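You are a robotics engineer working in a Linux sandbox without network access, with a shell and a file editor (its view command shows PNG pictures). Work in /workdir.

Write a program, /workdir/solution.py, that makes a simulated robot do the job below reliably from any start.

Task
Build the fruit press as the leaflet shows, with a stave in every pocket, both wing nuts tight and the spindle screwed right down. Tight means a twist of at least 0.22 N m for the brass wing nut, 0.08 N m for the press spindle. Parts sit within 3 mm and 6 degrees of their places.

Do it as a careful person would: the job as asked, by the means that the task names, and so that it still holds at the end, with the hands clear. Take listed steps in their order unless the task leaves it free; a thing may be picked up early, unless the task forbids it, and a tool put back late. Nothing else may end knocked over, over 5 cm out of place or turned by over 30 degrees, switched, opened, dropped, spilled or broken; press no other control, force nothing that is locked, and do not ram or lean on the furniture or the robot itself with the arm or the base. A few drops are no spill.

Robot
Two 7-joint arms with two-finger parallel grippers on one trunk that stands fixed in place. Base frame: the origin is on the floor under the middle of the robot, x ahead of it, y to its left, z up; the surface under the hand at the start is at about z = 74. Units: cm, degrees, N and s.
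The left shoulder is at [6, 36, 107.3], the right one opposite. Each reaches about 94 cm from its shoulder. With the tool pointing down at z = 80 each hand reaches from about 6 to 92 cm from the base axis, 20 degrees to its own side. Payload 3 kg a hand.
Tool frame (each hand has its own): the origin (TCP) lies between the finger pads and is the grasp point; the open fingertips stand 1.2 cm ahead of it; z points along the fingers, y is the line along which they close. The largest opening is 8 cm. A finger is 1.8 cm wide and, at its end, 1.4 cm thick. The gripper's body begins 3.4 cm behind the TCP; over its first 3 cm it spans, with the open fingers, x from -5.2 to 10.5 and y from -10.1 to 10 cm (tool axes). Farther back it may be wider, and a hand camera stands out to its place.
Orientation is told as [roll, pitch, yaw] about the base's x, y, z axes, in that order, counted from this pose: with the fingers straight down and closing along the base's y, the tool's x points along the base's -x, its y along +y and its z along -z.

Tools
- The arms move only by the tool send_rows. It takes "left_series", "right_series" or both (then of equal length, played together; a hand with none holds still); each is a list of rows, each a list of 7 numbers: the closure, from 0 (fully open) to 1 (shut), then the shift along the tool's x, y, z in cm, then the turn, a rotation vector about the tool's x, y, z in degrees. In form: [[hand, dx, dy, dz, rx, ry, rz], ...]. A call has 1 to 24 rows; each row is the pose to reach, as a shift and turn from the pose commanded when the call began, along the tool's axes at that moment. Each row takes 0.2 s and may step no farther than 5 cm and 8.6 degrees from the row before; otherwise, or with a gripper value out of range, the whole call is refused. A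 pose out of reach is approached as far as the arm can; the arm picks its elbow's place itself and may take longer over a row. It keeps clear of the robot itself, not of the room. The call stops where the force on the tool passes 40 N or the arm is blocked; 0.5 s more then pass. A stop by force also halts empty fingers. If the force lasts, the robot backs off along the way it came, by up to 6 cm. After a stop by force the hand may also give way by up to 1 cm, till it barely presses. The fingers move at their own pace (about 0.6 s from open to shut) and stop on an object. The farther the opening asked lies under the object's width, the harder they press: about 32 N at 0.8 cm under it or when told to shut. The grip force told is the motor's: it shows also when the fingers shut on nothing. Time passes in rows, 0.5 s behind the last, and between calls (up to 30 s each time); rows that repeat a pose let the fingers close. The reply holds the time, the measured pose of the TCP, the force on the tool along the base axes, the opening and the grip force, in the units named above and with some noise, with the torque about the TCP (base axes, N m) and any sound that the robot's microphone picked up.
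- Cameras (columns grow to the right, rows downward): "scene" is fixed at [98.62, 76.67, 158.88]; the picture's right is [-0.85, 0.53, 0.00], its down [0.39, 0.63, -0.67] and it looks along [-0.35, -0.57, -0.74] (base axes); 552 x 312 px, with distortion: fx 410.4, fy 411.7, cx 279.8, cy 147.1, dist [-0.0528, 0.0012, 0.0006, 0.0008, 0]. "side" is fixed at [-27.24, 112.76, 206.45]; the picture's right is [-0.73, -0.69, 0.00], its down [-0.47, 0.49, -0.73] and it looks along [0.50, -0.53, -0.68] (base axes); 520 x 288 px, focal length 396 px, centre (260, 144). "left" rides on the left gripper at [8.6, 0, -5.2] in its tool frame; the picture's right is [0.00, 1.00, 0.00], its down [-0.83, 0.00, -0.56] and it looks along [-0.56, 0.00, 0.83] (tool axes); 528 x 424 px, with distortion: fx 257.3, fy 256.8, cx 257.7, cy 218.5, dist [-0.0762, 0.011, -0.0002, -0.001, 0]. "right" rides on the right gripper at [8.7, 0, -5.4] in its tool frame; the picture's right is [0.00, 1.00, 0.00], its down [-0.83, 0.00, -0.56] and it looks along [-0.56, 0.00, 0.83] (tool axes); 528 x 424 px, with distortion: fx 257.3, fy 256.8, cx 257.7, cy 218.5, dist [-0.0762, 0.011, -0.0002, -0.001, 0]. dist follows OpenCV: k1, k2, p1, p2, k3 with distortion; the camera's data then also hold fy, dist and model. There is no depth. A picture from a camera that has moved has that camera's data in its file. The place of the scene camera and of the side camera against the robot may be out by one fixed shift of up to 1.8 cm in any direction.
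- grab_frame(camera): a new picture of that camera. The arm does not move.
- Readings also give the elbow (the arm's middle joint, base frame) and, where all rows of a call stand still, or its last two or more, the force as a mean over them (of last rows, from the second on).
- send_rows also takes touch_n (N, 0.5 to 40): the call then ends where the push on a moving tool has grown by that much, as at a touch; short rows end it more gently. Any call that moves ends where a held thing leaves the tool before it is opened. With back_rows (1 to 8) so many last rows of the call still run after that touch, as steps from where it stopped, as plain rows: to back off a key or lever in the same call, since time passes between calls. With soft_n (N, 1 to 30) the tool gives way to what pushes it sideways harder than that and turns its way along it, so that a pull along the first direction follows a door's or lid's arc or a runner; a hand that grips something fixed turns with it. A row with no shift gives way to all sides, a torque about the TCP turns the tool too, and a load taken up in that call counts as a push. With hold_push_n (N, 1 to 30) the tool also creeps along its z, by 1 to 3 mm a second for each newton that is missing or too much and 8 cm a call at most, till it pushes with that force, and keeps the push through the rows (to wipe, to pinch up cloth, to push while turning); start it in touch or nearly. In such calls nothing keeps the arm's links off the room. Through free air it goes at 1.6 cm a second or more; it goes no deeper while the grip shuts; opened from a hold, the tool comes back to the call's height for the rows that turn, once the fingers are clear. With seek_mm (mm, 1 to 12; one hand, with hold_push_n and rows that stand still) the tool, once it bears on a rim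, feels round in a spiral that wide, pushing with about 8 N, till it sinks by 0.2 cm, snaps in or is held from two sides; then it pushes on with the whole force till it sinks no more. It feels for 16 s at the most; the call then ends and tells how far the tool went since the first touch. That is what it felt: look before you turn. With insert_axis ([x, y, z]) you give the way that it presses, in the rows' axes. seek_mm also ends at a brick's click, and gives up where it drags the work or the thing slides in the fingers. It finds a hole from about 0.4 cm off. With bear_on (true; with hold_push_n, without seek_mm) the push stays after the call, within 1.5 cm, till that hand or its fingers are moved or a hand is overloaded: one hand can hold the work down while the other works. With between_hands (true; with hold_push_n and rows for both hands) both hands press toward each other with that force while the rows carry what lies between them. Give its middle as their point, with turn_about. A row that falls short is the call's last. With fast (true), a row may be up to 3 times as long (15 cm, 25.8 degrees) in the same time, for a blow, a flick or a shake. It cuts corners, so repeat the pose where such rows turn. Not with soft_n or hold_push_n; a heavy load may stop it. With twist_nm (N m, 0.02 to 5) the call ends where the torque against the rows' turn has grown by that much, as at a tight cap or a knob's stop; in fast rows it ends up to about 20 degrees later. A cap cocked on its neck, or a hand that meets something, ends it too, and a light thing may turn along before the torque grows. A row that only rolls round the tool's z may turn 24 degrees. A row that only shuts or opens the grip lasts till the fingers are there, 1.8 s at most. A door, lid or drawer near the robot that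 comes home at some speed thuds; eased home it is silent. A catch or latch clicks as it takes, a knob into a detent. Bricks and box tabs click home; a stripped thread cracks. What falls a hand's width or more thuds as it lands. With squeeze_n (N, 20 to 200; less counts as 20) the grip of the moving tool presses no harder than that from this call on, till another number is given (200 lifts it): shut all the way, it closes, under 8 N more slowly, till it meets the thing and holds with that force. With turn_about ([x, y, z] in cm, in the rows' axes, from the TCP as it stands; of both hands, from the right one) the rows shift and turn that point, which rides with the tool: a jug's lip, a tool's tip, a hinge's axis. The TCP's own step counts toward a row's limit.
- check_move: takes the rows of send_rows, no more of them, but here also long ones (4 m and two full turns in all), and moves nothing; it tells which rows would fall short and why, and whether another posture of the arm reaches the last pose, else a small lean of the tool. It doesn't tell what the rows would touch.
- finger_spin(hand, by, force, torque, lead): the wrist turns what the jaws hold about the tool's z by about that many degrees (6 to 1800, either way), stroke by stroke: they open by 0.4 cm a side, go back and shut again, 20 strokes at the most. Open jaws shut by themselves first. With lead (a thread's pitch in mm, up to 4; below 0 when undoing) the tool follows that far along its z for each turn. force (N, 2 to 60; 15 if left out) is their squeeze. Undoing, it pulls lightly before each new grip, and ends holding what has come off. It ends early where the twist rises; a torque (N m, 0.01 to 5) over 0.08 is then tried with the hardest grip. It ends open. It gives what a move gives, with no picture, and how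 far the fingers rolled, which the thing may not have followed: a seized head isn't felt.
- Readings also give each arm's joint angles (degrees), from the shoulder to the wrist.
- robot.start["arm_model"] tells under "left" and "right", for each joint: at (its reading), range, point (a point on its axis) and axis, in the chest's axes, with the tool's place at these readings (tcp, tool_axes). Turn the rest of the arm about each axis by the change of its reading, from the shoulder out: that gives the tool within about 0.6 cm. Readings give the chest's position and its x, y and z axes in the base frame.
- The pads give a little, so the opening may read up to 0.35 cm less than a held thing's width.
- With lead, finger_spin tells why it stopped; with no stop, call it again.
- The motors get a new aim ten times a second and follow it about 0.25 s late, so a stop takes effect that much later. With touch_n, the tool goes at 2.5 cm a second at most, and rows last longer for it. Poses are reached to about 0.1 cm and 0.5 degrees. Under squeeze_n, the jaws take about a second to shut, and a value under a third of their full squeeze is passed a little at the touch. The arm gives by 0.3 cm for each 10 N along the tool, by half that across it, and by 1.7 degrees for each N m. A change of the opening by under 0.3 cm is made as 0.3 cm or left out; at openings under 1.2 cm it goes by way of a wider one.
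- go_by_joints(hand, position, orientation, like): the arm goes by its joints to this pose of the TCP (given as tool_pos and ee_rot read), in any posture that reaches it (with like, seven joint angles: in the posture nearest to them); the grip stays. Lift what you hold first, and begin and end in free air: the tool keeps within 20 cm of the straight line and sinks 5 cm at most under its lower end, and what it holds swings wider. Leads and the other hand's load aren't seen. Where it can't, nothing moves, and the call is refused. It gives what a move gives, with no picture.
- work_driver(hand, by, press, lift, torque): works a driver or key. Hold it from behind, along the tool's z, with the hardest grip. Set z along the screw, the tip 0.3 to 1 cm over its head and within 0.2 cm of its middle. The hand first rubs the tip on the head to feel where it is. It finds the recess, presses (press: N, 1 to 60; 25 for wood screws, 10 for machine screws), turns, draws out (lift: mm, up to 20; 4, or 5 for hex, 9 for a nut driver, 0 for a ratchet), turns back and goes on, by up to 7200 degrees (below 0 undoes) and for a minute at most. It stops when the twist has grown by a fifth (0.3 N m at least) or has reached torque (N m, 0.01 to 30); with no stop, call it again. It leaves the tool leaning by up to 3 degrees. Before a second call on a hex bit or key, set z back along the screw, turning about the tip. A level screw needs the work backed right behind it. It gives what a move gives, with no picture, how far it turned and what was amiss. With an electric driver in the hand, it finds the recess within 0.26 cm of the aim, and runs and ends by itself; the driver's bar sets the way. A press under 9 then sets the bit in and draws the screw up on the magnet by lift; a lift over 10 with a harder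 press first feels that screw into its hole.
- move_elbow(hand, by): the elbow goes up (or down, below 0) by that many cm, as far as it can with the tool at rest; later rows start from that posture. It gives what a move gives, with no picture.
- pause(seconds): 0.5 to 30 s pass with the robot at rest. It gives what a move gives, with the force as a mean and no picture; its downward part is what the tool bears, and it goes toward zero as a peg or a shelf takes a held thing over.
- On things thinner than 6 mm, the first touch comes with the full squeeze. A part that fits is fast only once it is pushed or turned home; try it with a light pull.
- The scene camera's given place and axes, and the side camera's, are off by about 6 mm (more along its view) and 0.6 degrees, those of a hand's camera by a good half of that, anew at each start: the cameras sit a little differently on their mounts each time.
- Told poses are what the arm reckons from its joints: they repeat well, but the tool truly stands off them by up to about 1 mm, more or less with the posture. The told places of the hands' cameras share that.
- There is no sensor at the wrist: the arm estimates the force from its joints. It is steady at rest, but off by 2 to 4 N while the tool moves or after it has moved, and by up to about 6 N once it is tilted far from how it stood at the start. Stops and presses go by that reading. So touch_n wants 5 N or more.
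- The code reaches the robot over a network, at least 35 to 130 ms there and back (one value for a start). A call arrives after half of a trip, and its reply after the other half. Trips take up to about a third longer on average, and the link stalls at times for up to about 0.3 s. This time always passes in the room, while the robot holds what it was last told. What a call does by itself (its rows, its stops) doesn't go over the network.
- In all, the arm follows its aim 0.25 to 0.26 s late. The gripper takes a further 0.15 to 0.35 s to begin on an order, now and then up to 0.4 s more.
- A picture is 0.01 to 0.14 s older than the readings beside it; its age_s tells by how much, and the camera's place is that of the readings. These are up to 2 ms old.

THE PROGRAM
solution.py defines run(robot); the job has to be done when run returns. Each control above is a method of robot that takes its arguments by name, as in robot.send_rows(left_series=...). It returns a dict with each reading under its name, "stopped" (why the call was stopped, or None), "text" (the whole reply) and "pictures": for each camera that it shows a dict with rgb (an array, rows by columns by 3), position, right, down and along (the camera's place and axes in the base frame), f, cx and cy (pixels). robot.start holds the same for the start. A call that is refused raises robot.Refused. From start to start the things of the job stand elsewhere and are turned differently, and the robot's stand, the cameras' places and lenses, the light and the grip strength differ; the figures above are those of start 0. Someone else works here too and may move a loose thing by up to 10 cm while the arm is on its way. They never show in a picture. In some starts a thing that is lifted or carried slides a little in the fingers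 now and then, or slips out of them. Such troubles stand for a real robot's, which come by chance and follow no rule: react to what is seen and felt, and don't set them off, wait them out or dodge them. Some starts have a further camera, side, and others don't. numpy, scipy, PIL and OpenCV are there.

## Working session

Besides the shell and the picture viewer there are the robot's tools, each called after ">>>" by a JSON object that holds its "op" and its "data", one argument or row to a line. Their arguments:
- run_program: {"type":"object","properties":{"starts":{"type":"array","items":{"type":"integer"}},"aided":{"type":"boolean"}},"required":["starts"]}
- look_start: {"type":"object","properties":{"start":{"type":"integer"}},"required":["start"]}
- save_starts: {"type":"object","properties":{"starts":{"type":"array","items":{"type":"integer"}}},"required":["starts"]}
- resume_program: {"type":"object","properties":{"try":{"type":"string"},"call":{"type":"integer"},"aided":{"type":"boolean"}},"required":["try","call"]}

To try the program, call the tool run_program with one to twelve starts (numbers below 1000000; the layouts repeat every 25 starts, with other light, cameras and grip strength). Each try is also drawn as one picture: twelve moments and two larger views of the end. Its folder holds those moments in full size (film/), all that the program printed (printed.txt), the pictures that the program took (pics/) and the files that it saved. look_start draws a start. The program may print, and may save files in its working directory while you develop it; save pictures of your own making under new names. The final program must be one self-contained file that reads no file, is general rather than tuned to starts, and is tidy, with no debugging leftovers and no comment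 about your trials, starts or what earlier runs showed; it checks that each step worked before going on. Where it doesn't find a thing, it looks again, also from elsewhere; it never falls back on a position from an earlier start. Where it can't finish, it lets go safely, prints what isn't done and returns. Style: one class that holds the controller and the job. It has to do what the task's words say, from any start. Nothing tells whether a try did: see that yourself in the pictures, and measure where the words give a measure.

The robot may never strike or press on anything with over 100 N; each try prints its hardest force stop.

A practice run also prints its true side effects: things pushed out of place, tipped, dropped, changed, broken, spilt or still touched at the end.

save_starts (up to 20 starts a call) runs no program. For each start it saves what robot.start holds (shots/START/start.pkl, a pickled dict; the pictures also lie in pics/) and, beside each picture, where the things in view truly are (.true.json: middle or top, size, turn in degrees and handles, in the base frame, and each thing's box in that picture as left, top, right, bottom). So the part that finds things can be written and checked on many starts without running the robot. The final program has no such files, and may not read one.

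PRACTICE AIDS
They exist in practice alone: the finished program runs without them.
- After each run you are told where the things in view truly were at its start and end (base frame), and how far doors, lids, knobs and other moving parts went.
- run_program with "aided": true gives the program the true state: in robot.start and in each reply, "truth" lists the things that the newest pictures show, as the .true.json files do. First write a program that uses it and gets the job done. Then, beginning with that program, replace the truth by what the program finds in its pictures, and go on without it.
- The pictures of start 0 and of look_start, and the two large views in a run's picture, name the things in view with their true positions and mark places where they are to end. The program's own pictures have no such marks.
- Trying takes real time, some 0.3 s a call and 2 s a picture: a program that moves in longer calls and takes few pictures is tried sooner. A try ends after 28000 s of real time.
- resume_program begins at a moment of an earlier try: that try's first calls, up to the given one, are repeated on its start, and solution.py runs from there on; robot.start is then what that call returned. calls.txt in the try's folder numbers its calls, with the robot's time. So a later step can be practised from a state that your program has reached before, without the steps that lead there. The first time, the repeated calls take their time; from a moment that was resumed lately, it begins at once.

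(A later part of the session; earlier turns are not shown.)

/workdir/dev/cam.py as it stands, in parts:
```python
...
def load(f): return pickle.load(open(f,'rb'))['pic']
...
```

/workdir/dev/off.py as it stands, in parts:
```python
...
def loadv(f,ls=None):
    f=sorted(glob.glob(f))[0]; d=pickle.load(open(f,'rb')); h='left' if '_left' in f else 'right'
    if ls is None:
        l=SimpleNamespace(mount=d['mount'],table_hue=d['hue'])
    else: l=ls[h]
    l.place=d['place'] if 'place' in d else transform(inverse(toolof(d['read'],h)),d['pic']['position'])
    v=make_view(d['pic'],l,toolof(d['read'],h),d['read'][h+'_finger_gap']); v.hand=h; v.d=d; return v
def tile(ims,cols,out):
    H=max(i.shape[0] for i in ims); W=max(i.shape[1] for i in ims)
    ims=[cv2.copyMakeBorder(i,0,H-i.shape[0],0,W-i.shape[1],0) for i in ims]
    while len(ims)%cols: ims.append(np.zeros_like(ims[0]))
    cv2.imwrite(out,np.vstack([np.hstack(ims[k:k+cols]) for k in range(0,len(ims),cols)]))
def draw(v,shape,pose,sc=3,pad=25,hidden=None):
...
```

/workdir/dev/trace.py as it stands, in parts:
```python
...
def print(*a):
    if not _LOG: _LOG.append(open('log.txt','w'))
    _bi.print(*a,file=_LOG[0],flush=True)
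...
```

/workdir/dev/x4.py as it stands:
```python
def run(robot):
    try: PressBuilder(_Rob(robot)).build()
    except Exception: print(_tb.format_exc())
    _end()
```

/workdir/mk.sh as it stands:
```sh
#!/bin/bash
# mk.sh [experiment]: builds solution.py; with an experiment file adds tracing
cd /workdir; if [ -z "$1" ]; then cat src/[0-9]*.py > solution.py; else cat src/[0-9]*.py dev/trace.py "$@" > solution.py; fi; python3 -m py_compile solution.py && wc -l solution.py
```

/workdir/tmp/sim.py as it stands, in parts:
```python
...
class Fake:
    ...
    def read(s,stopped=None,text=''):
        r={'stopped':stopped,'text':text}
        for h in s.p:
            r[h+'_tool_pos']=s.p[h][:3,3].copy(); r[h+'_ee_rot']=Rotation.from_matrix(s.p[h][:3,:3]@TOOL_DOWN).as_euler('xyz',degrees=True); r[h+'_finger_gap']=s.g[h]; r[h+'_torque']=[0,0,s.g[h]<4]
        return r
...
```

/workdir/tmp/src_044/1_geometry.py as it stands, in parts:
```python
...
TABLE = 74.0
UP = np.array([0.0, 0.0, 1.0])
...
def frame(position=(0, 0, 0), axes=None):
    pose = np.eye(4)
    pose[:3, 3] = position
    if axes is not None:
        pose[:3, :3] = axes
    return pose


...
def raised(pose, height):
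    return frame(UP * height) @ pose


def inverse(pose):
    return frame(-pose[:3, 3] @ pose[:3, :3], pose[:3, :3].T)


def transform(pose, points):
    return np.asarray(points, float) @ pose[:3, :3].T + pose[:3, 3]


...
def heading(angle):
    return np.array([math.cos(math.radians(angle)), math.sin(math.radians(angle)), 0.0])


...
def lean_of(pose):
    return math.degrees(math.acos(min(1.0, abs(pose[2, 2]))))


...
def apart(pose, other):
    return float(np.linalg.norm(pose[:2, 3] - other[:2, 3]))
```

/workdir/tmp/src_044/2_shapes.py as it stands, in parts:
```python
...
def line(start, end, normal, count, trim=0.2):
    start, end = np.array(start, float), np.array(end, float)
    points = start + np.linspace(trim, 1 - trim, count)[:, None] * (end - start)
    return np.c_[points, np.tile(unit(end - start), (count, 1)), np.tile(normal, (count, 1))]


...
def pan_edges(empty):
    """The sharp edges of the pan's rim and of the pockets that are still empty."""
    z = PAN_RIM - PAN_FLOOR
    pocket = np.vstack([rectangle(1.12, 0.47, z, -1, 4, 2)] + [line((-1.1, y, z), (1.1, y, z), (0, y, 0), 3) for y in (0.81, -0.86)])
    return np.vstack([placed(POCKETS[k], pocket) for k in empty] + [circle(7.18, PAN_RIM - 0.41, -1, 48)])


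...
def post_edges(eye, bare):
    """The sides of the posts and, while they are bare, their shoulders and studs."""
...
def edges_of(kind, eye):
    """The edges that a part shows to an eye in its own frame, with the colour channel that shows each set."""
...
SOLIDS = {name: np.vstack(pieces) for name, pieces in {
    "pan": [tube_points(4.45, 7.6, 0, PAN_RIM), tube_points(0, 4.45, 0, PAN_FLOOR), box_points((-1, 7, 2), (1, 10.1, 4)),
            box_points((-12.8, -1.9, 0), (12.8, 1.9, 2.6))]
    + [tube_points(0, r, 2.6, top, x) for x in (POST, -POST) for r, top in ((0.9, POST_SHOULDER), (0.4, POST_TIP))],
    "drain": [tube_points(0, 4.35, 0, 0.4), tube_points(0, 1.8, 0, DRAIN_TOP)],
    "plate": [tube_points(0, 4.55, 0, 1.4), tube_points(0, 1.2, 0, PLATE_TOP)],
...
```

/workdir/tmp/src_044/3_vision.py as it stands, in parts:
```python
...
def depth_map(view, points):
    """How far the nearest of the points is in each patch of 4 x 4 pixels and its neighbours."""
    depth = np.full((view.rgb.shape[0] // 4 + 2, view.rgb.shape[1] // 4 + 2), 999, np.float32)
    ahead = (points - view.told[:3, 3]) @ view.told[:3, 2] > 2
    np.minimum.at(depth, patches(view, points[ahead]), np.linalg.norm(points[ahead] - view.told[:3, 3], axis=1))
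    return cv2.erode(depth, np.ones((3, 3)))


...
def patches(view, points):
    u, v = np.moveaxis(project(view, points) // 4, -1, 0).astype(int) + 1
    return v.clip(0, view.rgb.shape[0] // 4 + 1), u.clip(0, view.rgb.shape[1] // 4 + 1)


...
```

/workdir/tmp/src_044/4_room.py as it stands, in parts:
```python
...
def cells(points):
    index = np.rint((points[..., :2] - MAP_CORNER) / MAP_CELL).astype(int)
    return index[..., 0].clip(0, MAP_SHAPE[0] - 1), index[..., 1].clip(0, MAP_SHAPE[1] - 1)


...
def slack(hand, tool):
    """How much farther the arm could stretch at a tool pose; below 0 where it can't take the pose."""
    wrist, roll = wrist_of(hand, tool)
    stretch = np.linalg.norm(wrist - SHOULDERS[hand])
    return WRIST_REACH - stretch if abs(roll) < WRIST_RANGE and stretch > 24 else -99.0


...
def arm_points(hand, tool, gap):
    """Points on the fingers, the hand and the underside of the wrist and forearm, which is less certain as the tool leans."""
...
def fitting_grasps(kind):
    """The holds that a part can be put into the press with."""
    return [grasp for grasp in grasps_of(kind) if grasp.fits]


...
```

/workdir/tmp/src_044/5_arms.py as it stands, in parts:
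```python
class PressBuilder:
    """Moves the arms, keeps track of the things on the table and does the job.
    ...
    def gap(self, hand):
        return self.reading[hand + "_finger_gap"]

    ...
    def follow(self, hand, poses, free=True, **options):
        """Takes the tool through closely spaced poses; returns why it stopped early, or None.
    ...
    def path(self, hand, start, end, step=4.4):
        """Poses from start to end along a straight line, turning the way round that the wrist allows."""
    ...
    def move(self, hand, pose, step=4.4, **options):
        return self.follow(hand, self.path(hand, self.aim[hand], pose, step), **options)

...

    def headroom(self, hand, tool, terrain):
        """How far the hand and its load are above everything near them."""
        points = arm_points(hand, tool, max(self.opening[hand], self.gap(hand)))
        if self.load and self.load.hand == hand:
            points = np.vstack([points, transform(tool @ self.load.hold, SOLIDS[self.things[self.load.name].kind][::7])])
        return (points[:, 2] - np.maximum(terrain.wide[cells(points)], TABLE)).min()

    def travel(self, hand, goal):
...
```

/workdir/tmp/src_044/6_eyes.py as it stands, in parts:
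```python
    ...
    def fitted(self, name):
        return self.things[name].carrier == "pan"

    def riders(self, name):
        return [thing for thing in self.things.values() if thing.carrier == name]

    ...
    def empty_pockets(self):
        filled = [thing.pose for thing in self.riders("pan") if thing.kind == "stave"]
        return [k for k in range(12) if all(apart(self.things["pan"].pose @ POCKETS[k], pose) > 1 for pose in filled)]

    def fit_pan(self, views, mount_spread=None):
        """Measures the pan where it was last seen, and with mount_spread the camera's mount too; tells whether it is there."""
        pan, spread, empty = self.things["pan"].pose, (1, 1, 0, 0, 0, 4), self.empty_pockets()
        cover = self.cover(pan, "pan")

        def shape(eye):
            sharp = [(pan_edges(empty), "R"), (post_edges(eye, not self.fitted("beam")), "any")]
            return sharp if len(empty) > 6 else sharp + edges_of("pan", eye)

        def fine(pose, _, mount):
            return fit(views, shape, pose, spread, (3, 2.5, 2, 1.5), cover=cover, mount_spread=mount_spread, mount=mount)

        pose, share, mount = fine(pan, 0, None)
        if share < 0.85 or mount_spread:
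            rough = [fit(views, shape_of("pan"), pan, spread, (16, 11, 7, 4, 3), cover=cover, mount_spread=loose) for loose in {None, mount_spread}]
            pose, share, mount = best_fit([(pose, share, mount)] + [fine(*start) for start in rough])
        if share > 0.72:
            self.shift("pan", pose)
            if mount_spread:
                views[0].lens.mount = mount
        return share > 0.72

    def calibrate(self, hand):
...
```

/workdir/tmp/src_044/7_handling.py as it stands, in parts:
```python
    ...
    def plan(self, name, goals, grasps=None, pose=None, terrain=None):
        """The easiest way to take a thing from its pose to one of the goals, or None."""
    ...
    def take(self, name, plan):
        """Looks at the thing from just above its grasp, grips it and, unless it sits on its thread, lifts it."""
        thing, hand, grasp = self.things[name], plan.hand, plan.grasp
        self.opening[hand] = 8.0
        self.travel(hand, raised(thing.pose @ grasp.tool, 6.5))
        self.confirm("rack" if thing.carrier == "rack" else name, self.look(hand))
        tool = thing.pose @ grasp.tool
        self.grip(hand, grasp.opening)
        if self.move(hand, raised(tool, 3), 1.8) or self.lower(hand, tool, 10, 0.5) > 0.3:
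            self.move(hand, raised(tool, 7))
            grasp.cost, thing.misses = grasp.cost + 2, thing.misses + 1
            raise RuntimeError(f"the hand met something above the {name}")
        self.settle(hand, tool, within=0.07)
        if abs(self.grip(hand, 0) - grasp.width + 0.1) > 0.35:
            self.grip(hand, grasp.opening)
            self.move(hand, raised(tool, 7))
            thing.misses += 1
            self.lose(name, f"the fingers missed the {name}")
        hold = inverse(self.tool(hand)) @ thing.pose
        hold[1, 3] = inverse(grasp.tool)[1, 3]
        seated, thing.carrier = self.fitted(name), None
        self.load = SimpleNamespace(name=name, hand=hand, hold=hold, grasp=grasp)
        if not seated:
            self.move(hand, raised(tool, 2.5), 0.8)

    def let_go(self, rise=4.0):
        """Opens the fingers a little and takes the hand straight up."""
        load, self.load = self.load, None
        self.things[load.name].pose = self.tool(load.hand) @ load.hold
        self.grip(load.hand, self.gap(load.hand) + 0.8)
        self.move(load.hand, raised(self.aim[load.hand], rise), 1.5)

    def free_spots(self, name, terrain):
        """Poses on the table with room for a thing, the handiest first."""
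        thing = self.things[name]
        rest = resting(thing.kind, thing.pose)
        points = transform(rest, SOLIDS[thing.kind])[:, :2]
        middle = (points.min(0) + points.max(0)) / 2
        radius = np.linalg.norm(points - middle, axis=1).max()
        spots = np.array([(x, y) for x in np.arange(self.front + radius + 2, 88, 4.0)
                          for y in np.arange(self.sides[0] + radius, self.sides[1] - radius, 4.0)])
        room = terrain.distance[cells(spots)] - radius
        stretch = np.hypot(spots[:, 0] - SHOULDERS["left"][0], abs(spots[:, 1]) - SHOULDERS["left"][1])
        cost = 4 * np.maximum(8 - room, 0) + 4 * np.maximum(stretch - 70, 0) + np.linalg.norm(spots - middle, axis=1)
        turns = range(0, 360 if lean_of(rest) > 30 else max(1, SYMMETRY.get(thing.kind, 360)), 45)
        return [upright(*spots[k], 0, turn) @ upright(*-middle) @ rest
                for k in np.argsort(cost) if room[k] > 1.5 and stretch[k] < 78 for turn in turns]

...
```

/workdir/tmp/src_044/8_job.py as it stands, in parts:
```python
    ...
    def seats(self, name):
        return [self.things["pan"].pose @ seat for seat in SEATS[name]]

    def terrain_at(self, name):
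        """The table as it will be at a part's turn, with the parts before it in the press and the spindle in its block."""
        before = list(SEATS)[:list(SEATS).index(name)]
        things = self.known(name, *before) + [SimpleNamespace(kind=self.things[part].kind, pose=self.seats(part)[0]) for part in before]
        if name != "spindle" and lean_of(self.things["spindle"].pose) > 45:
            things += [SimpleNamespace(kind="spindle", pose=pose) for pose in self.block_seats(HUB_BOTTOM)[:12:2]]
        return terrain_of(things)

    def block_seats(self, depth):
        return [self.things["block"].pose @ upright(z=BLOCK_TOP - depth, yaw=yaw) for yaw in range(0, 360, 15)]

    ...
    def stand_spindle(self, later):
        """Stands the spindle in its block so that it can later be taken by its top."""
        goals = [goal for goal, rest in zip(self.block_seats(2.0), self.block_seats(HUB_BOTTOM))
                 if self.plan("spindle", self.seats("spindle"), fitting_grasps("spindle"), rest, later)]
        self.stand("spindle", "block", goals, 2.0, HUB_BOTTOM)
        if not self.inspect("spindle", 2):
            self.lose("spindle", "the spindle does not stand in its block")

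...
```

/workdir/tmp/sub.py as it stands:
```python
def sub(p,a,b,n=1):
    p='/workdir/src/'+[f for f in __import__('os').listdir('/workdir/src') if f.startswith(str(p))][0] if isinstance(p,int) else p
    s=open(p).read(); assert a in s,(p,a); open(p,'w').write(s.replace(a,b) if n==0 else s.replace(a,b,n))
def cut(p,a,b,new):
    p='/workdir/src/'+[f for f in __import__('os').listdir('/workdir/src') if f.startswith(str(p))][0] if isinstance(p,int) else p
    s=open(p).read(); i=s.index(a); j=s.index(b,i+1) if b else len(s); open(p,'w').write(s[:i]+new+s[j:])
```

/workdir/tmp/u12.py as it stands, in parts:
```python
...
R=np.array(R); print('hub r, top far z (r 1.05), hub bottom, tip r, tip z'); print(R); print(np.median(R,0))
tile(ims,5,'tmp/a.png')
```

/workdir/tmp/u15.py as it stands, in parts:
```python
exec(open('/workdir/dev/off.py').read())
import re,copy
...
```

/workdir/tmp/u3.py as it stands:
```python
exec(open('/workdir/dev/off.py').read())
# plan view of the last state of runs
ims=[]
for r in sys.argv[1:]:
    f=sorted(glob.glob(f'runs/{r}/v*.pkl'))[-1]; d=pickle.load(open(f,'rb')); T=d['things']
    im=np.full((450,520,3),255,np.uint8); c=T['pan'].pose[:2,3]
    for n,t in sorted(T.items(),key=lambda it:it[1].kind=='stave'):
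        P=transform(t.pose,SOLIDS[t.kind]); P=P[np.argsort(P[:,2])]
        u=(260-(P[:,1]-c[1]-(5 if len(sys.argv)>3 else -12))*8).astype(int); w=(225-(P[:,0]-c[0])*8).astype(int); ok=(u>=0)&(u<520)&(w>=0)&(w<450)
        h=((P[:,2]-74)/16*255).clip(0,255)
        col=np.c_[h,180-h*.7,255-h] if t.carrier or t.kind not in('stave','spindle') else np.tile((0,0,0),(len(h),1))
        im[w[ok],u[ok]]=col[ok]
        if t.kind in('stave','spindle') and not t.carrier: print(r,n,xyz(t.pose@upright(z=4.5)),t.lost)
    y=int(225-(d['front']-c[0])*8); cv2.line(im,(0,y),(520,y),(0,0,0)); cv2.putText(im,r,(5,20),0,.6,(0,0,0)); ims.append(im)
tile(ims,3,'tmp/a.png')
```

```bash
cd /workdir; sed -n "/===== fit_part ('stave 11'/,/== STATE fit_partstave11/p" runs/044_start49/log.txt | cut -c1-170 | head -70; echo; sed -n "/===== prepare_pan/,/== STATE prepare/p" runs/044_start47/log.txt | grep -v "fit share" | cut -c1-190 | head -30
```

```text
===== fit_part ('stave 11',) c 395 t 579.8 v 75
     v76 fit share 0.81 moved [-0.05  0.03  0.  ] [0.   0.   0.01] 
     v76 fit share 0.81 moved [-0.05  0.03  0.  ] [0.   0.   0.01] 
     v76 fit share 0.81 moved [-0.05  0.03  0.  ] [0.   0.   0.01] 
    lower left -0.01 err [ 0.03 -0.  ] [-0.3  -0.04 -0.13] c401 t588.6 l [ 58.78  37.73  83.19 -83.1    0.3 ] F[0.0, 1.5, -0.1] M[-0.37, 0.07, 0.03] gap 3.44
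    grip 0.85
  took stave 11 cost 1.8 at [  58.75   37.73   74.5  -262.97    0.  ] c404 t591.8 l [ 58.76  37.76  85.75 -83.     0.3 ] F[-0.7, 3.4, -2.0] M[-0.53, 0.21, -0.05] gap 0.85
     v77 fit share 1.00 moved [ 0.05 -0.01  0.  ] [-0.11 -0.38 -0.  ] 
     v77 fit share 1.00 moved [0.02 0.03 0.02] [-0.18  0.17  0.28] 
    hold [-0.05  0.    8.68] [  0.04  -0.34 179.6 ]
     v77 fit share 0.68 moved [-0.   -0.01  0.  ] [0.   0.   0.11] 
     v77 fit share 0.82 moved [-0.04  0.07  0.  ] [0.   0.   0.64] 
     v77 fit share 0.68 moved [ 0.03 -0.08  0.  ] [ 0.    0.   -0.54] 
    pan False [ 66.19   3.94  74.   -60.58   0.  ]
Trouble: the pan is not where it was seen.
     v80 fit share 0.28 moved [-0.21 -0.01  0.  ] [0.   0.   0.28] 
     v80 fit share 0.22 moved [-1.33 -0.05  0.  ] [ 0.    0.   -0.23] 
     v80 fit share 0.14 moved [ 0.07 -0.1   0.  ] [ 0.    0.   -0.01] 
    pan False [  81.25  -11.31   74.   -212.      0.  ]
     v81 fit share 0.20 moved [-0.06 -0.04  0.  ] [ 0.    0.   -0.35] 
     v81 fit share 0.33 moved [1.84 0.76 0.  ] [  0.    0.  -10.7] 
     v81 fit share 0.25 moved [0.09 0.07 0.  ] [0.  0.  0.1] 
    pan False [ 62.25   2.94  74.   -40.     0.  ]
     v82 fit share 0.15 moved [0.16 0.02 0.  ] [0.   0.   0.55] 
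     v82 fit share 0.29 moved [0.76 0.01 0.  ] [ 0.    0.   -0.74] 
     v82 fit share 0.17 moved [0.03 0.03 0.  ] [0.   0.   0.08] 
    pan False [  59.25    5.69   74.   -152.      0.  ]
     v87 fit share 0.43 moved [ 0.01 -0.15  0.  ] [0.  0.  0.3] 
     v87 fit share 0.95 moved [ 0.68 -0.33  0.  ] [ 0.    0.   -0.64] 
     v87 fit share 0.96 moved [-0.02 -0.01  0.  ] [0.   0.   0.05] 
    pan True [ 66.17   3.91  74.   -60.58   0.  ]
     v88 fit share 1.00 moved [-0.  0. -0.] [ 0.    0.01 -0.  ] 
     v88 fit share 1.00 moved [ 0.03 -0.    0.01] [ 0.12  0.2  -0.45] 
    hold [-0.05  0.02  8.67] [  -0.41    0.25 -179.95]
     v88 fit share 0.86 moved [0.02 0.06 0.  ] [0.   0.   0.08] 
    pan True [ 66.18   3.97  74.   -60.5    0.  ]
    lower left 0.33 err [ 0.05 -0.06] [ 0.13 -0.08  0.06] c450 t663.3 l [ 67.54   8.95  85.7  -15.4    0.42] F[-1.2, 3.1, 3.8] M[-0.28, 0.2, -0.01] gap 0.85
     v89 fit share 0.85 moved [ 0.07 -0.06  0.  ] [0. 0. 0.] 
    shown_at stave 11 0.85 colour 0.75
== STATE fit_partstave11 after call 454

===== prepare_pan () c 30 t 46.7 v 9
    pan True [  64.61   17.59   74.   -174.93    0.  ]
    lower left 0.06 err [-0.03  0.01] [-0.01  0.14  0.03] c40 t63.4 l [ 64.58  17.6   78.71 -39.9    0.14] F[-0.7, -1.9, -0.2] M[0.06, -0.05, -0.03] gap 3.19
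    pan True [  58.93   13.83   74.   -217.02    0.  ]
    pan True [  58.78   14.32   74.   -217.07    0.  ]
    lower left 0.00 err [-0.    0.04] [-0.21  0.07 -0.13] c63 t104.5 l [ 58.78  14.36  78.65 -82.2    0.22] F[1.3, -1.1, -0.4] M[0.09, 0.1, 0.03] gap 3.19
      !! 66 send_rows ['stopped in row 4 (left hand): the force on the tool passed its limit at 40 N (the readings are from after the stop); the commanded pose is now the measured one']
    pan True [  58.83   13.88   74.   -219.9     0.  ]
    pan True [  58.7    14.38   74.   -219.89    0.  ]
    lower left -0.03 err [-0.01  0.  ] [ 0.01 -0.1  -0.01] c84 t140.3 l [ 58.69  14.38  78.62 -84.9    0.1 ] F[0.0, -0.3, -1.4] M[-0.05, 0.0, 0.12] gap 3.22
    pan True [  58.41   13.64   74.   -231.08    0.  ]
    pan True [  58.65   13.96   74.   -231.03    0.  ]
    pan True [  58.74   13.99   74.   -231.1     0.  ]
== STATE prepare_pan after call 164
```

```bash
cd /workdir; cat > tmp/w1.py <<'E'
exec(open('/workdir/dev/off.py').read())
rows=[]
for f in sorted(glob.glob('runs/04[24]_start*/state_prepare_pan.pkl')):
    d=pickle.load(open(f,'rb')); T=d['things']; fr=d['front']
    def mid(n): t=T[n]; return transform(t.pose,SOLIDS[t.kind].mean(0))
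    st=min(mid(f'stave {k}')[0] for k in range(1,13))
    print(f[5:17],'front %.1f'%fr,'sides',np.round(d['sides']),' '.join(f"{n[:6]} {mid(n)[0]-fr:5.1f}" for n in('spindle','block','first nut','second nut','drain','pan')),'stave %.1f'%(st-fr),'sp-bl',(mid('spindle')-mid('block'))[:2].round(1))
E
python3 tmp/w1.py; cat > tmp/w2.py <<'E'
exec(open('/workdir/dev/off.py').read())
v=loadv('runs/044_start49/v077*'); T=v.d['things']; pan=T['pan'].pose
b=PressBuilder.__new__(PressBuilder); b.things=T; b.load=v.d['load']; b.reading=v.d['read']
empty=b.empty_pockets(); print(empty)
shape=lambda eye:[(pan_edges(empty),'R'),(post_edges(eye,True),'any')]+edges_of('pan',eye)
cover=b.cover(pan,'pan'); dm=depth_map(v,cover)
hid=lambda P,eye: np.linalg.norm(P-v.told[:3,3],axis=1)>=dm[patches(v,P)]+1.8
cv2.imwrite('tmp/a.png',draw(v,shape,pan,3,25,hid))
E
python3 tmp/w2.py
```

```text
042_start25/ front 42.5 sides [-58.  78.] spindl  10.6 block  12.5 first    5.1 second  14.8 drain  46.3 pan  15.0 stave 6.4 sp-bl [-2.   5.8]
042_start26/ front 52.5 sides [-52.  82.] spindl  18.6 block  12.9 first   12.7 second   5.2 drain  29.8 pan  12.6 stave 3.9 sp-bl [  5.7 -15.3]
042_start27/ front 47.8 sides [-57.  78.] spindl   9.5 block   9.9 first   18.8 second   7.6 drain  26.5 pan  14.8 stave 3.7 sp-bl [-0.4  6.3]
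042_start28/ front 42.8 sides [-72.  62.] spindl   5.7 block  10.2 first   14.9 second   7.5 drain  36.5 pan  17.1 stave 7.4 sp-bl [-4.5 -4.9]
042_start29/ front 42.5 sides [-67.  67.] spindl   6.7 block  10.5 first   18.7 second   4.4 drain  32.3 pan  21.7 stave 10.7 sp-bl [-3.7 12.6]
042_start30/ front 33.2 sides [-70.  52.] spindl  14.1 block   9.7 first    4.3 second  19.1 drain  35.3 pan  17.6 stave 9.1 sp-bl [ 4.3 13.5]
042_start31/ front 52.2 sides [-68.  67.] spindl  14.3 block  18.0 first   15.6 second  19.4 drain  40.0 pan  12.3 stave 5.2 sp-bl [-3.7 -3.1]
042_start32/ front 48.2 sides [-52.  70.] spindl   4.2 block   9.7 first   20.4 second  18.9 drain  32.3 pan  13.7 stave 3.5 sp-bl [-5.6 -2.2]
042_start33/ front 52.8 sides [-57.  77.] spindl   7.9 block  10.2 first    8.9 second  12.9 drain  23.5 pan  12.4 stave 5.0 sp-bl [ -2.3 -26.9]
042_start34/ front 42.2 sides [-68.  67.] spindl   8.5 block  13.9 first   18.1 second   9.3 drain  35.8 pan  20.1 stave 8.0 sp-bl [-5.4  1.2]
042_start35/ front 52.8 sides [-62.  72.] spindl   4.6 block   9.5 first   19.3 second   5.6 drain  30.5 pan  12.4 stave 6.9 sp-bl [-4.9 -4.2]
042_start36/ front 57.5 sides [-57.  76.] spindl   6.5 block  12.6 first    4.9 second  10.3 drain  34.0 pan  10.9 stave 6.2 sp-bl [-6.  0.]
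044_start38/ front 47.8 sides [-68.  67.] spindl   6.0 block  10.1 first   15.2 second   7.1 drain  38.5 pan  10.7 stave 14.3 sp-bl [-4.1 -4.5]
044_start39/ front 52.8 sides [-62.  72.] spindl  11.2 block  10.2 first   17.7 second  14.2 drain  29.9 pan  13.6 stave 5.3 sp-bl [  0.9 -26.8]
044_start40/ front 48.0 sides [-63.  72.] spindl   7.7 block  13.6 first    5.2 second  20.9 drain  33.1 pan  15.9 stave 7.2 sp-bl [-5.9  0.7]
044_start41/ front 47.5 sides [-72.  62.] spindl   4.6 block  10.4 first   19.6 second   9.1 drain  38.5 pan  15.6 stave 14.9 sp-bl [-5.9  0. ]
044_start42/ front 47.8 sides [-58.  77.] spindl   7.7 block  10.2 first    5.6 second  14.4 drain  35.8 pan  18.3 stave 5.6 sp-bl [-2.5 10.6]
044_start43/ front 53.0 sides [-72.  62.] spindl   3.8 block  10.0 first   16.4 second  17.7 drain  30.7 pan  11.7 stave 6.4 sp-bl [-6.2 -1.2]
044_start44/ front 47.5 sides [-68.  67.] spindl  14.5 block  19.9 first   27.7 second   5.8 drain  31.5 pan  16.9 stave 6.3 sp-bl [-5.4  3.4]
044_start45/ front 52.8 sides [-63.  72.] spindl   6.7 block  10.3 first   16.8 second   4.9 drain  37.4 pan  12.7 stave 7.0 sp-bl [-3.6 -7.9]
044_start46/ front 53.0 sides [-74.  62.] spindl   6.3 block  10.0 first   17.4 second  16.1 drain  26.0 pan   9.1 stave 5.2 sp-bl [ -3.6 -13.4]
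044_start47/ front 48.2 sides [-57.  77.] spindl  10.3 block   9.8 first   15.6 second   5.4 drain  37.3 pan  10.3 stave 3.2 sp-bl [0.4 9.6]
044_start48/ front 43.0 sides [-68.  67.] spindl   4.5 block  10.0 first    6.2 second  15.9 drain   7.9 pan  24.0 stave 7.5 sp-bl [-5.6 11.1]
044_start49/ front 52.5 sides [-62.  73.] spindl   4.7 block  10.5 first   20.2 second   5.0 drain  27.1 pan  13.9 stave 5.6 sp-bl [-5.8  5.6]
[4, 5]
```

View /workdir/tmp/a.png

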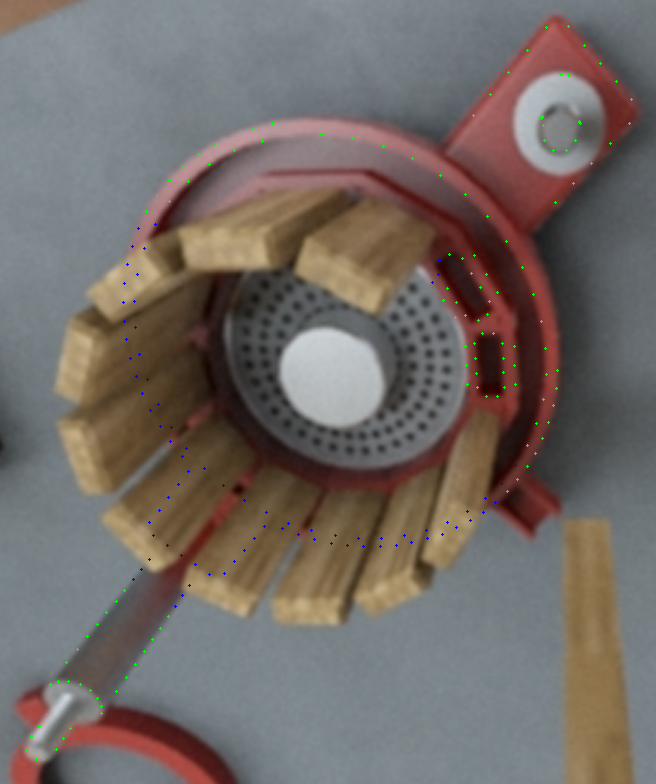

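```bash
cd /workdir; grep -l "floor" runs/*/printed.txt | head; cat tmp/sub.py; python3 - <<'E'
import glob,re,numpy as np
ok=[];bad=[]
for f in glob.glob('runs/04[24]_start*/log.txt')+glob.glob('runs/03[67]_start*/log.txt'):
    L=open(f).read().split('\n')
    for i,l in enumerate(L):
        if l.startswith('    pan '):
            j=i-1; v=L[j].split()[0]; sh=[]
            while 'fit share' in L[j] and L[j].split()[0]==v and len(sh)<1: sh.append(float(L[j].split()[3])); j-=1
            (ok if 'True' in l else bad).append((sh[0] if sh else -1,f[5:16],v))
a=np.array([o[0] for o in ok]); print(len(a),np.percentile(a,[0,0.5,1,2,5,25,50]))
print(sorted(bad)[::-1][:14])
E
```

```text
def sub(p,a,b,n=1):
    p='/workdir/src/'+[f for f in __import__('os').listdir('/workdir/src') if f.startswith(str(p))][0] if isinstance(p,int) else p
    s=open(p).read(); assert a in s,(p,a); open(p,'w').write(s.replace(a,b) if n==0 else s.replace(a,b,n))
def cut(p,a,b,new):
    p='/workdir/src/'+[f for f in __import__('os').listdir('/workdir/src') if f.startswith(str(p))][0] if isinstance(p,int) else p
    s=open(p).read(); i=s.index(a); j=s.index(b,i+1) if b else len(s); open(p,'w').write(s[:i]+new+s[j:])
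1127 [0.22 0.73 0.76 0.79 0.83 0.91 0.95]
[(0.71, '042_start31', 'v80'), (0.7, '042_start32', 'v40'), (0.69, '042_start32', 'v47'), (0.69, '042_start32', 'v17'), (0.68, '044_start49', 'v77'), (0.68, '042_start32', 'v35'), (0.67, '042_start32', 'v28'), (0.65, '037_start11', 'v139'), (0.57, '042_start32', 'v14'), (0.57, '037_start11', 'v129'), (0.53, '036_start23', 'v32'), (0.53, '036_start23', 'v20'), (0.53, '036_start23', 'v13'), (0.52, '036_start23', 'v25')]
```

```bash
cd /workdir; python3 - <<'E'
exec(open('tmp/sub.py').read())
sub(6,'''        if share > 0.72:
            self.shift("pan", pose)
            if mount_spread:
                views[0].lens.mount = mount
        return share > 0.72
''','''        there = share > (0.58 if self.riders("pan") and apart(pose, pan) < 0.3 else 0.72)
        if there:
            self.shift("pan", pose)
            if mount_spread:
                views[0].lens.mount = mount
        return there
''')
sub(5,'''    def headroom(self, hand, tool, terrain):
        """How far the hand and its load are above everything near them."""
        points = arm_points(hand, tool, max(self.opening[hand], self.gap(hand)))
        if self.load and self.load.hand == hand:
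            points = np.vstack([points, transform(tool @ self.load.hold, SOLIDS[self.things[self.load.name].kind][::7])])
        return (points[:, 2] - np.maximum(terrain.wide[cells(points)], TABLE)).min()
''','''    def clearances(self, hand, tool, heights):
        """How far each point of the hand and its load is above a map of heights."""
        points = arm_points(hand, tool, max(self.opening[hand], self.gap(hand)))
        if self.load and self.load.hand == hand:
            points = np.vstack([points, transform(tool @ self.load.hold, SOLIDS[self.things[self.load.name].kind][::7])])
        return points[:, 2] - np.maximum(heights[cells(points)], TABLE)

    def headroom(self, hand, tool, terrain):
        return self.clearances(hand, tool, terrain.wide).min()
''')
sub(7,'''        if not seated:
            self.move(hand, raised(tool, 2.5), 0.8)
''','''        if not seated:
            self.move(hand, raised(tool, 2.5), 0.8)
            self.leave_edge(hand)

    def leave_edge(self, hand):
        """Carries a load from near the table's edge inward, low and along a free line, so that it can't fall to the floor."""
        tool, terrain = self.aim[hand], self.terrain()
        short = self.front + 11 - tool[0, 3]

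        def crowding(share, shift):
            pose = frame(share * shift) @ tool
            free = slack(hand, pose) > 0 and self.clearances(hand, pose, terrain.slim).min() > 0.3
            return (self.clearances(hand, pose, terrain.wide) < 0.6).sum() if free else math.inf

        shifts = [length * heading(angle) for length in range(3, 19, 3) for angle in range(-75, 76, 15)] if short > 2 else []
        for shift in sorted(shifts, key=lambda shift: 5 * max(0.0, short - shift[0]) + np.linalg.norm(shift)):
            counts = [crowding(share, shift) for share in np.linspace(0, 1, 13)]
            if shift[0] > 2 and max(counts) <= counts[0] < math.inf and counts[-1] == 0:
                return self.move(hand, frame(shift) @ tool, 2.0)
''')
E
cat > tmp/w3.py <<'E'
exec(open('/workdir/dev/off.py').read())
for r in sorted(glob.glob('runs/04[24]_start*')):
  out=[]
  for st,names in(('prepare_pan',('spindle',)),('fit_partdrain',('stave 1','stave 12')),('fit_partbeam',('first nut','second nut'))):
    if not os.path.exists(f'{r}/state_{st}.pkl'): continue
    for n in names:
        b=PressBuilder.__new__(PressBuilder); b.__dict__.update(pickle.load(open(f'{r}/state_{st}.pkl','rb'))); t=b.things[n]
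        if n=='spindle': p=b.plan(n,b.block_seats(2.0))
        else: p=b.plan(n,b.seats(n),fitting_grasps(t.kind))
        if not p: out.append(f'{n} noplan'); continue
        tool=t.pose@p.grasp.tool; b.load=SimpleNamespace(name=n,hand=p.hand,hold=inverse(p.grasp.tool),grasp=p.grasp); b.opening[p.hand]=0
        b.reading={p.hand+'_finger_gap':p.grasp.width}; b.aim[p.hand]=raised(tool,2.5); M=[]
        b.move=lambda h,pose,s:M.append((pose-b.aim[h])[:2,3].round(1)); t0=time.time(); b.leave_edge(p.hand)
        d=tool[0,3]-b.front
        if d<9: out.append(f"{n[:8]} {d:.1f} {M[0] if M else '--'} {time.time()-t0:.1f}s")
  print(r[5:],' | '.join(out))
E
python3 tmp/w3.py
```

```text
042_start25 spindle noplan | stave 12 6.4 [4.5 7.8] 0.1s | first nu 3.7 [ 7.8 -4.5] 0.0s
042_start26 stave 12 3.9 [ 7.5 13. ] 0.2s | first nu 3.7 [ 7.8 -4.5] 0.0s | second n 5.2 [ 5.2 -3. ] 0.1s
042_start27 spindle noplan | stave 12 3.7 [ 7.5 13. ] 0.2s | second n 7.5 [3. 0.] 0.0s
042_start28 spindle noplan | stave 12 7.4 [ 2.6 -1.5] 0.1s | second n 7.5 [3. 0.] 0.0s
042_start29 spindle noplan | second n 4.4 [ 7.8 -4.5] 0.0s
042_start30 spindle noplan
042_start31 stave 12 8.0 [2.6 1.5] 0.1s
042_start32 spindle noplan | stave 12 8.5 [2.6 1.5] 0.0s
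042_start33 spindle 8.1 [3. 0.] 0.0s | stave 12 5.0 [ 6.  10.4] 0.2s | first nu 6.6 [ 5.2 -3. ] 0.0s
042_start34 spindle noplan | stave 12 8.5 [2.6 1.5] 0.0s
042_start35 spindle noplan | stave 12 6.9 [4.5 7.8] 0.2s
042_start36 spindle noplan | stave 12 6.2 [4.5 7.8] 0.1s | first nu 4.9 [6. 0.] 0.0s | second n 3.7 [ 7.8 -4.5] 0.0s
044_start38 spindle noplan | second n 7.0 [ 4.2 -4.2] 0.0s
044_start39 stave 12 6.9 [4.2 4.2] 0.1s
044_start40 spindle noplan | stave 12 7.2 [4.5 7.8] 0.2s | first nu 5.2 [6. 0.] 0.0s
044_start41 spindle 4.6 -- 0.4s
044_start42 spindle noplan | stave 12 6.8 [4.2 4.2] 0.1s | first nu 3.7 [ 8.7 -2.3] 0.0s
044_start43 spindle noplan | stave 12 6.4 [4.5 7.8] 0.1s
044_start44 spindle noplan | stave 12 7.5 [4.2 4.2] 0.1s | second n 5.8 [6. 0.] 0.0s
044_start45 spindle 6.2 [ 4.2 -4.2] 0.1s | stave 12 7.1 [4.5 7.8] 0.2s | second n 4.9 [6. 0.] 0.0s
044_start46 spindle 6.6 [ 5.2 -3. ] 0.0s | stave 12 5.2 [ 6.  10.4] 0.2s
044_start47 spindle noplan | stave 12 3.2 [10.6 10.6] 0.1s | second n 5.4 [6. 0.] 0.0s
044_start48 spindle 5.4 [ 3.1 11.6] 0.4s | stave 12 7.5 [ 2.6 -1.5] 0.1s | first nu 6.2 [ 5.2 -3. ] 0.0s
044_start49 spindle noplan | stave 12 5.6 [ 6.  10.4] 0.2s | second n 5.0 [6. 0.] 0.0s
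```

```bash
cd /workdir; python3 - <<'E'
exec(open('tmp/sub.py').read())
sub(7,'''        seated, thing.carrier = self.fitted(name), None
        self.load = SimpleNamespace(name=name, hand=hand, hold=hold, grasp=grasp)
        if not seated:
            self.move(hand, raised(tool, 2.5), 0.8)
            self.leave_edge(hand)
''','''        carrier, thing.carrier = thing.carrier, None
        self.load = SimpleNamespace(name=name, hand=hand, hold=hold, grasp=grasp)
        if carrier != "pan":
            self.move(hand, raised(tool, 2.5), 0.8)
        if not carrier:
            self.leave_edge(hand)
''')
sub(7,'''        cost = 4 * np.maximum(8 - room, 0) + 4 * np.maximum(stretch - 70, 0) + np.linalg.norm(spots - middle, axis=1)
''','''        cost = (4 * np.maximum(8 - room, 0) + 4 * np.maximum(stretch - 70, 0) + 3 * np.maximum(self.front + 12 - spots[:, 0], 0)
                + np.linalg.norm(spots - middle, axis=1))
''')
E
cat > tmp/w3.py <<'E'
exec(open('/workdir/dev/off.py').read())
class Stop(Exception): pass
for r in sorted(glob.glob('runs/04[24]_start*')):
    b=PressBuilder.__new__(PressBuilder); b.__dict__.update(pickle.load(open(f'{r}/state_prepare_pan.pkl','rb'))); n='spindle'; t=b.things[n]
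    if lean_of(t.pose)<45: continue
    P=[]
    def take(name,p): P.append(p); raise Stop
    b.take=take; t0=time.time()
    try: b.stand_spindle(b.terrain_at(n))
    except Stop: pass
    except Exception as e: print(r,'EXC',e); continue
    p=P[0]; t1=time.time()-t0
    tool=t.pose@p.grasp.tool; b.load=SimpleNamespace(name=n,hand=p.hand,hold=inverse(p.grasp.tool),grasp=p.grasp); b.opening[p.hand]=0
    b.reading={p.hand+'_finger_gap':p.grasp.width}; b.aim[p.hand]=raised(tool,2.5); M=[]
    b.move=lambda h,pose,s:M.append((pose-b.aim[h])[:2,3].round(1)); b.leave_edge(p.hand)
    g=transform(p.goal,UP*4)
    print(r[5:],f"{tool[0,3]-b.front:.1f} {M[0] if M else '--'} goal edge {g[0]-b.front:.1f} y {g[1]:.0f} lean {lean_of(p.goal):.0f} {t1:.1f}s")
E
python3 tmp/w3.py
```

```text
042_start25 10.9 -- goal edge 11.8 y -32 lean 90 0.4s
042_start26 18.1 -- goal edge 12.9 y -7 lean 0 0.1s
042_start27 9.2 -- goal edge 10.8 y -49 lean 90 0.6s
042_start28 2.9 -- goal edge 15.7 y -59 lean 90 0.4s
042_start29 6.6 [ 5.2 -3. ] goal edge 7.9 y -9 lean 90 0.6s
042_start30 14.0 -- goal edge 11.1 y -40 lean 90 0.6s
042_start32 2.0 -- goal edge 7.8 y -27 lean 90 0.5s
042_start33 8.1 [3. 0.] goal edge 10.2 y -12 lean 0 0.1s
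042_start34 5.5 -- goal edge 27.8 y -63 lean 90 0.5s
runs/042_start35 EXC the spindle is boxed in
042_start36 3.7 -- goal edge 6.9 y -52 lean 90 0.4s
044_start38 3.2 -- goal edge 23.3 y -39 lean 90 0.4s
044_start39 10.9 -- goal edge 10.2 y -17 lean 0 0.1s
044_start40 4.8 -- goal edge 16.2 y -38 lean 90 0.5s
044_start42 7.0 [3. 0.] goal edge 11.1 y -46 lean 90 0.4s
044_start43 3.1 -- goal edge 11.8 y -59 lean 90 0.4s
044_start44 12.5 -- goal edge 16.0 y -35 lean 90 0.4s
044_start45 6.2 [ 4.2 -4.2] goal edge 10.3 y -17 lean 0 0.1s
044_start46 6.6 [ 5.2 -3. ] goal edge 10.0 y -27 lean 0 0.1s
044_start47 8.9 [3. 0.] goal edge 11.1 y -51 lean 90 0.5s
044_start48 5.4 [ 3.1 11.6] goal edge 10.0 y -22 lean 0 0.1s
044_start49 2.8 -- goal edge 16.0 y -53 lean 90 0.4s
```

```bash
cd /workdir; python3 - <<'E'
exec(open('tmp/sub.py').read())
cut(7,'    def leave_edge(self, hand):','    def let_go(','''    def leave_edge(self, hand):
        """Carries a load from near the table's edge inward, low and round what is in the way, so that it can't fall to the floor."""
        tool, terrain = self.aim[hand], self.terrain()
        short = self.front + 11 - tool[0, 3]
        for aside in sorted(range(-15, 16, 3), key=abs) if short > 2 else ():
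            corner = frame((0, aside, 0)) @ tool
            way = self.path(hand, tool, corner, 1.0) + self.path(hand, corner, frame((short, 0, 0)) @ corner, 1.0)
            if (all(slack(hand, pose) > 0 and self.clearances(hand, pose, terrain.slim).min() > 0.3 for pose in way)
                    and all(self.headroom(hand, pose, terrain) > 0.6 for pose in way[max(abs(aside), 1) - 1:])):
                self.follow(hand, way)
                return

''')
E
sed -i 's/b.move=lambda h,pose,s:M.append((pose-b.aim\[h\])\[:2,3\].round(1))/b.follow=lambda h,w:M.append((w[-1]-b.aim[h])[:2,3].round(1))/' tmp/w3.py; python3 tmp/w3.py
```

```text
042_start25 10.9 -- goal edge 11.8 y -32 lean 90 0.4s
042_start26 18.1 -- goal edge 12.9 y -7 lean 0 0.1s
042_start27 9.2 -- goal edge 10.8 y -49 lean 90 0.6s
042_start28 2.9 [  8.1 -15. ] goal edge 15.7 y -59 lean 90 0.4s
042_start29 6.6 [4.4 0. ] goal edge 7.9 y -9 lean 90 0.6s
042_start30 14.0 -- goal edge 11.1 y -40 lean 90 0.6s
042_start32 2.0 [ 9. -9.] goal edge 7.8 y -27 lean 90 0.5s
042_start33 8.1 [2.9 0. ] goal edge 10.2 y -12 lean 0 0.1s
042_start34 5.5 -- goal edge 27.8 y -63 lean 90 0.5s
runs/042_start35 EXC the spindle is boxed in
042_start36 3.7 -- goal edge 6.9 y -52 lean 90 0.4s
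044_start38 3.2 -- goal edge 23.3 y -39 lean 90 0.4s
044_start39 10.9 -- goal edge 10.2 y -17 lean 0 0.1s
044_start40 4.8 -- goal edge 16.2 y -38 lean 90 0.5s
044_start42 7.0 -- goal edge 11.1 y -46 lean 90 0.5s
044_start43 3.1 [ 7.9 -9. ] goal edge 11.8 y -59 lean 90 0.4s
044_start44 12.5 -- goal edge 16.0 y -35 lean 90 0.4s
044_start45 6.2 [ 4.8 -3. ] goal edge 10.3 y -17 lean 0 0.1s
044_start46 6.6 [ 4.4 -3. ] goal edge 10.0 y -27 lean 0 0.1s
044_start47 8.9 [2.1 0. ] goal edge 11.1 y -51 lean 90 0.5s
044_start48 5.4 [5.6 6. ] goal edge 10.0 y -22 lean 0 0.1s
044_start49 2.8 -- goal edge 16.0 y -53 lean 90 0.4s
```

```bash
cd /workdir; python3 - <<'E'
exec(open('tmp/sub.py').read())
sub(7,"self.move(hand, raised(tool, 2.5), 0.8)","self.move(hand, raised(tool, 3), 0.8)")
E
sed -i 's/raised(tool,2.5)/raised(tool,3)/' tmp/w3.py; python3 tmp/w3.py | grep -- " -- "; python3 tmp/u3.py 044_start38 >/dev/null; cat > tmp/w4.py <<'E'
exec(open('/workdir/dev/off.py').read())
ims=[]
for r in sys.argv[1:]:
    d=pickle.load(open(f'runs/{r}/state_prepare_pan.pkl','rb')); T=d['things']
    im=np.full((300,420,3),255,np.uint8); c=T['block'].pose[:2,3]
    for n,t in T.items():
        P=transform(t.pose,SOLIDS[t.kind]); P=P[np.argsort(P[:,2])]
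        u=(210-(P[:,1]-c[1])*8).astype(int); w=(170-(P[:,0]-c[0])*8).astype(int); ok=(u>=0)&(u<420)&(w>=0)&(w<300)
        h=((P[:,2]-74)/16*255).clip(0,255); im[w[ok],u[ok]]=np.c_[h,180-h*.7,255-h][ok]
    y=int(170-(d['front']-c[0])*8); cv2.line(im,(0,y),(520,y),(0,0,0)); cv2.putText(im,r,(5,20),0,.6,(0,0,0)); ims.append(im)
tile(ims,3,'tmp/a.png')
E
python3 tmp/w4.py 042_start34 042_start36 044_start38 044_start40 044_start49 044_start43
```

```text
042_start25 10.9 -- goal edge 11.8 y -32 lean 90 0.5s
042_start26 18.1 -- goal edge 12.9 y -7 lean 0 0.1s
042_start27 9.2 -- goal edge 10.8 y -49 lean 90 0.6s
042_start30 14.0 -- goal edge 11.1 y -40 lean 90 0.6s
042_start34 5.5 -- goal edge 27.8 y -63 lean 90 0.5s
042_start36 3.7 -- goal edge 6.9 y -52 lean 90 0.4s
044_start38 3.2 -- goal edge 23.3 y -39 lean 90 0.5s
044_start39 10.9 -- goal edge 10.2 y -17 lean 0 0.1s
044_start40 4.8 -- goal edge 16.2 y -38 lean 90 0.5s
044_start42 7.0 -- goal edge 11.1 y -46 lean 90 0.4s
044_start44 12.5 -- goal edge 16.0 y -35 lean 90 0.4s
044_start49 2.8 -- goal edge 16.0 y -53 lean 90 0.4s
```

View /workdir/tmp/a.png

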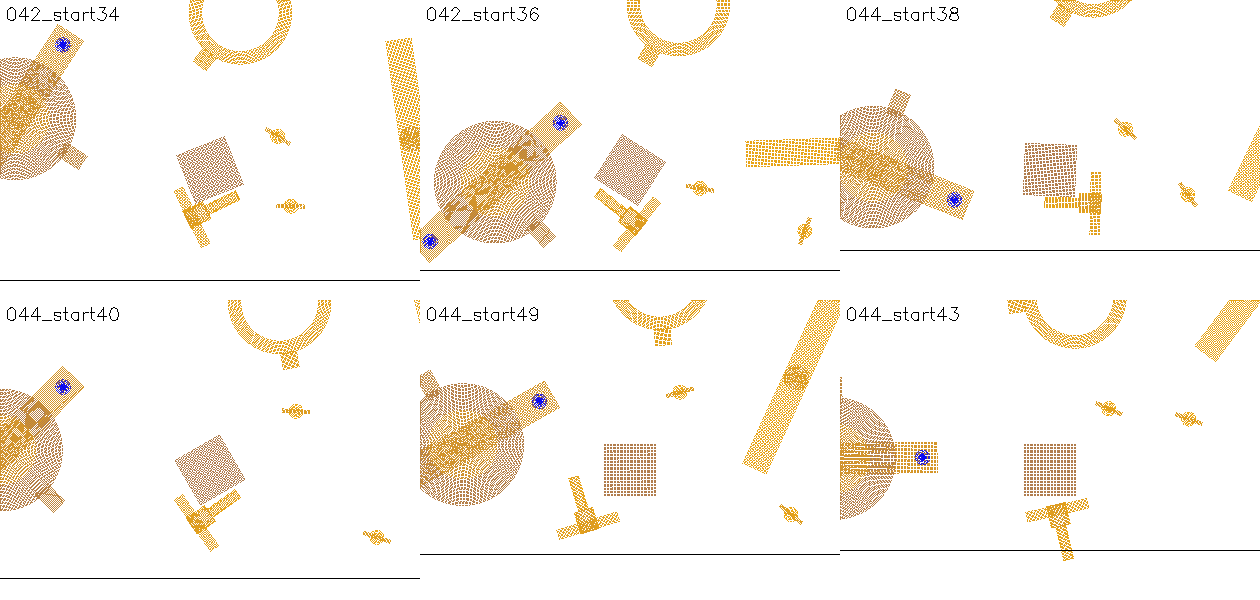

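```bash
cd /workdir; python3 - <<'E'
exec(open('tmp/sub.py').read())
cut(7,'    def leave_edge(self, hand):','    def let_go(','''    def leave_edge(self, hand):
        """Carries a load from near the table's edge inward, low and round what is in the way, so that it can't fall to the floor."""
        start, terrain = self.aim[hand], self.terrain()
        short = self.front + 11 - start[0, 3]
        for lift, aside in itertools.product((0, 2.7), sorted(range(-15, 16, 3), key=abs)) if short > 2 else ():
            lifted, corner, end = (frame(shift) @ start for shift in ((0, 0, lift), (0, aside, lift), (short, aside, lift)))
            along, inward = self.path(hand, lifted, corner, 1.0), self.path(hand, corner, end, 1.0)
            if (all(slack(hand, pose) > 0 and self.clearances(hand, pose, terrain.slim).min() > 0.3 for pose in along + inward)
                    and all(self.headroom(hand, pose, terrain) > 0.6 + lift for pose in inward)):
                self.follow(hand, [lifted] + along + inward)
                return

''')
E
sed -i 's/\[:2,3\].round(1))/[:3,3].round(1))/' tmp/w3.py; python3 tmp/w3.py
```

```text
042_start25 10.9 -- goal edge 11.8 y -32 lean 90 0.5s
042_start26 18.1 -- goal edge 12.9 y -7 lean 0 0.1s
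042_start27 9.2 -- goal edge 10.8 y -49 lean 90 0.6s
042_start28 2.9 [ 8.1 -6.   0. ] goal edge 15.7 y -59 lean 90 0.4s
042_start29 6.6 [4.4 0.  0. ] goal edge 7.9 y -9 lean 90 0.6s
042_start30 14.0 -- goal edge 11.1 y -40 lean 90 0.6s
042_start32 2.0 [ 9. -9.  0.] goal edge 7.8 y -27 lean 90 0.5s
042_start33 8.1 [2.9 0.  0. ] goal edge 10.2 y -12 lean 0 0.1s
042_start34 5.5 [  5.5 -12.    2.7] goal edge 27.8 y -63 lean 90 0.5s
runs/042_start35 EXC the spindle is boxed in
042_start36 3.7 [  7.3 -12.    2.7] goal edge 6.9 y -52 lean 90 0.4s
044_start38 3.2 [ 7.8 -6.   2.7] goal edge 23.3 y -39 lean 90 0.4s
044_start39 10.9 -- goal edge 10.2 y -17 lean 0 0.1s
044_start40 4.8 [  6.2 -12.    2.7] goal edge 16.2 y -38 lean 90 0.5s
044_start42 7.0 -- goal edge 11.1 y -46 lean 90 0.5s
044_start43 3.1 [ 7.9 -9.   0. ] goal edge 11.8 y -59 lean 90 0.4s
044_start44 12.5 -- goal edge 16.0 y -35 lean 90 0.4s
044_start45 6.2 [ 4.8 -3.   0. ] goal edge 10.3 y -17 lean 0 0.1s
044_start46 6.6 [4.4 0.  0. ] goal edge 10.0 y -27 lean 0 0.1s
044_start47 8.9 [2.1 0.  0. ] goal edge 11.1 y -51 lean 90 0.5s
044_start48 5.4 [5.6 0.  0. ] goal edge 10.0 y -22 lean 0 0.1s
044_start49 2.8 [  8.2 -15.    2.7] goal edge 16.0 y -53 lean 90 0.4s
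```

```bash
cd /workdir; ./mk.sh dev/x4.py; rm -rf tmp/src_045; cp -r src tmp/src_045
```

```text
1923 solution.py
```

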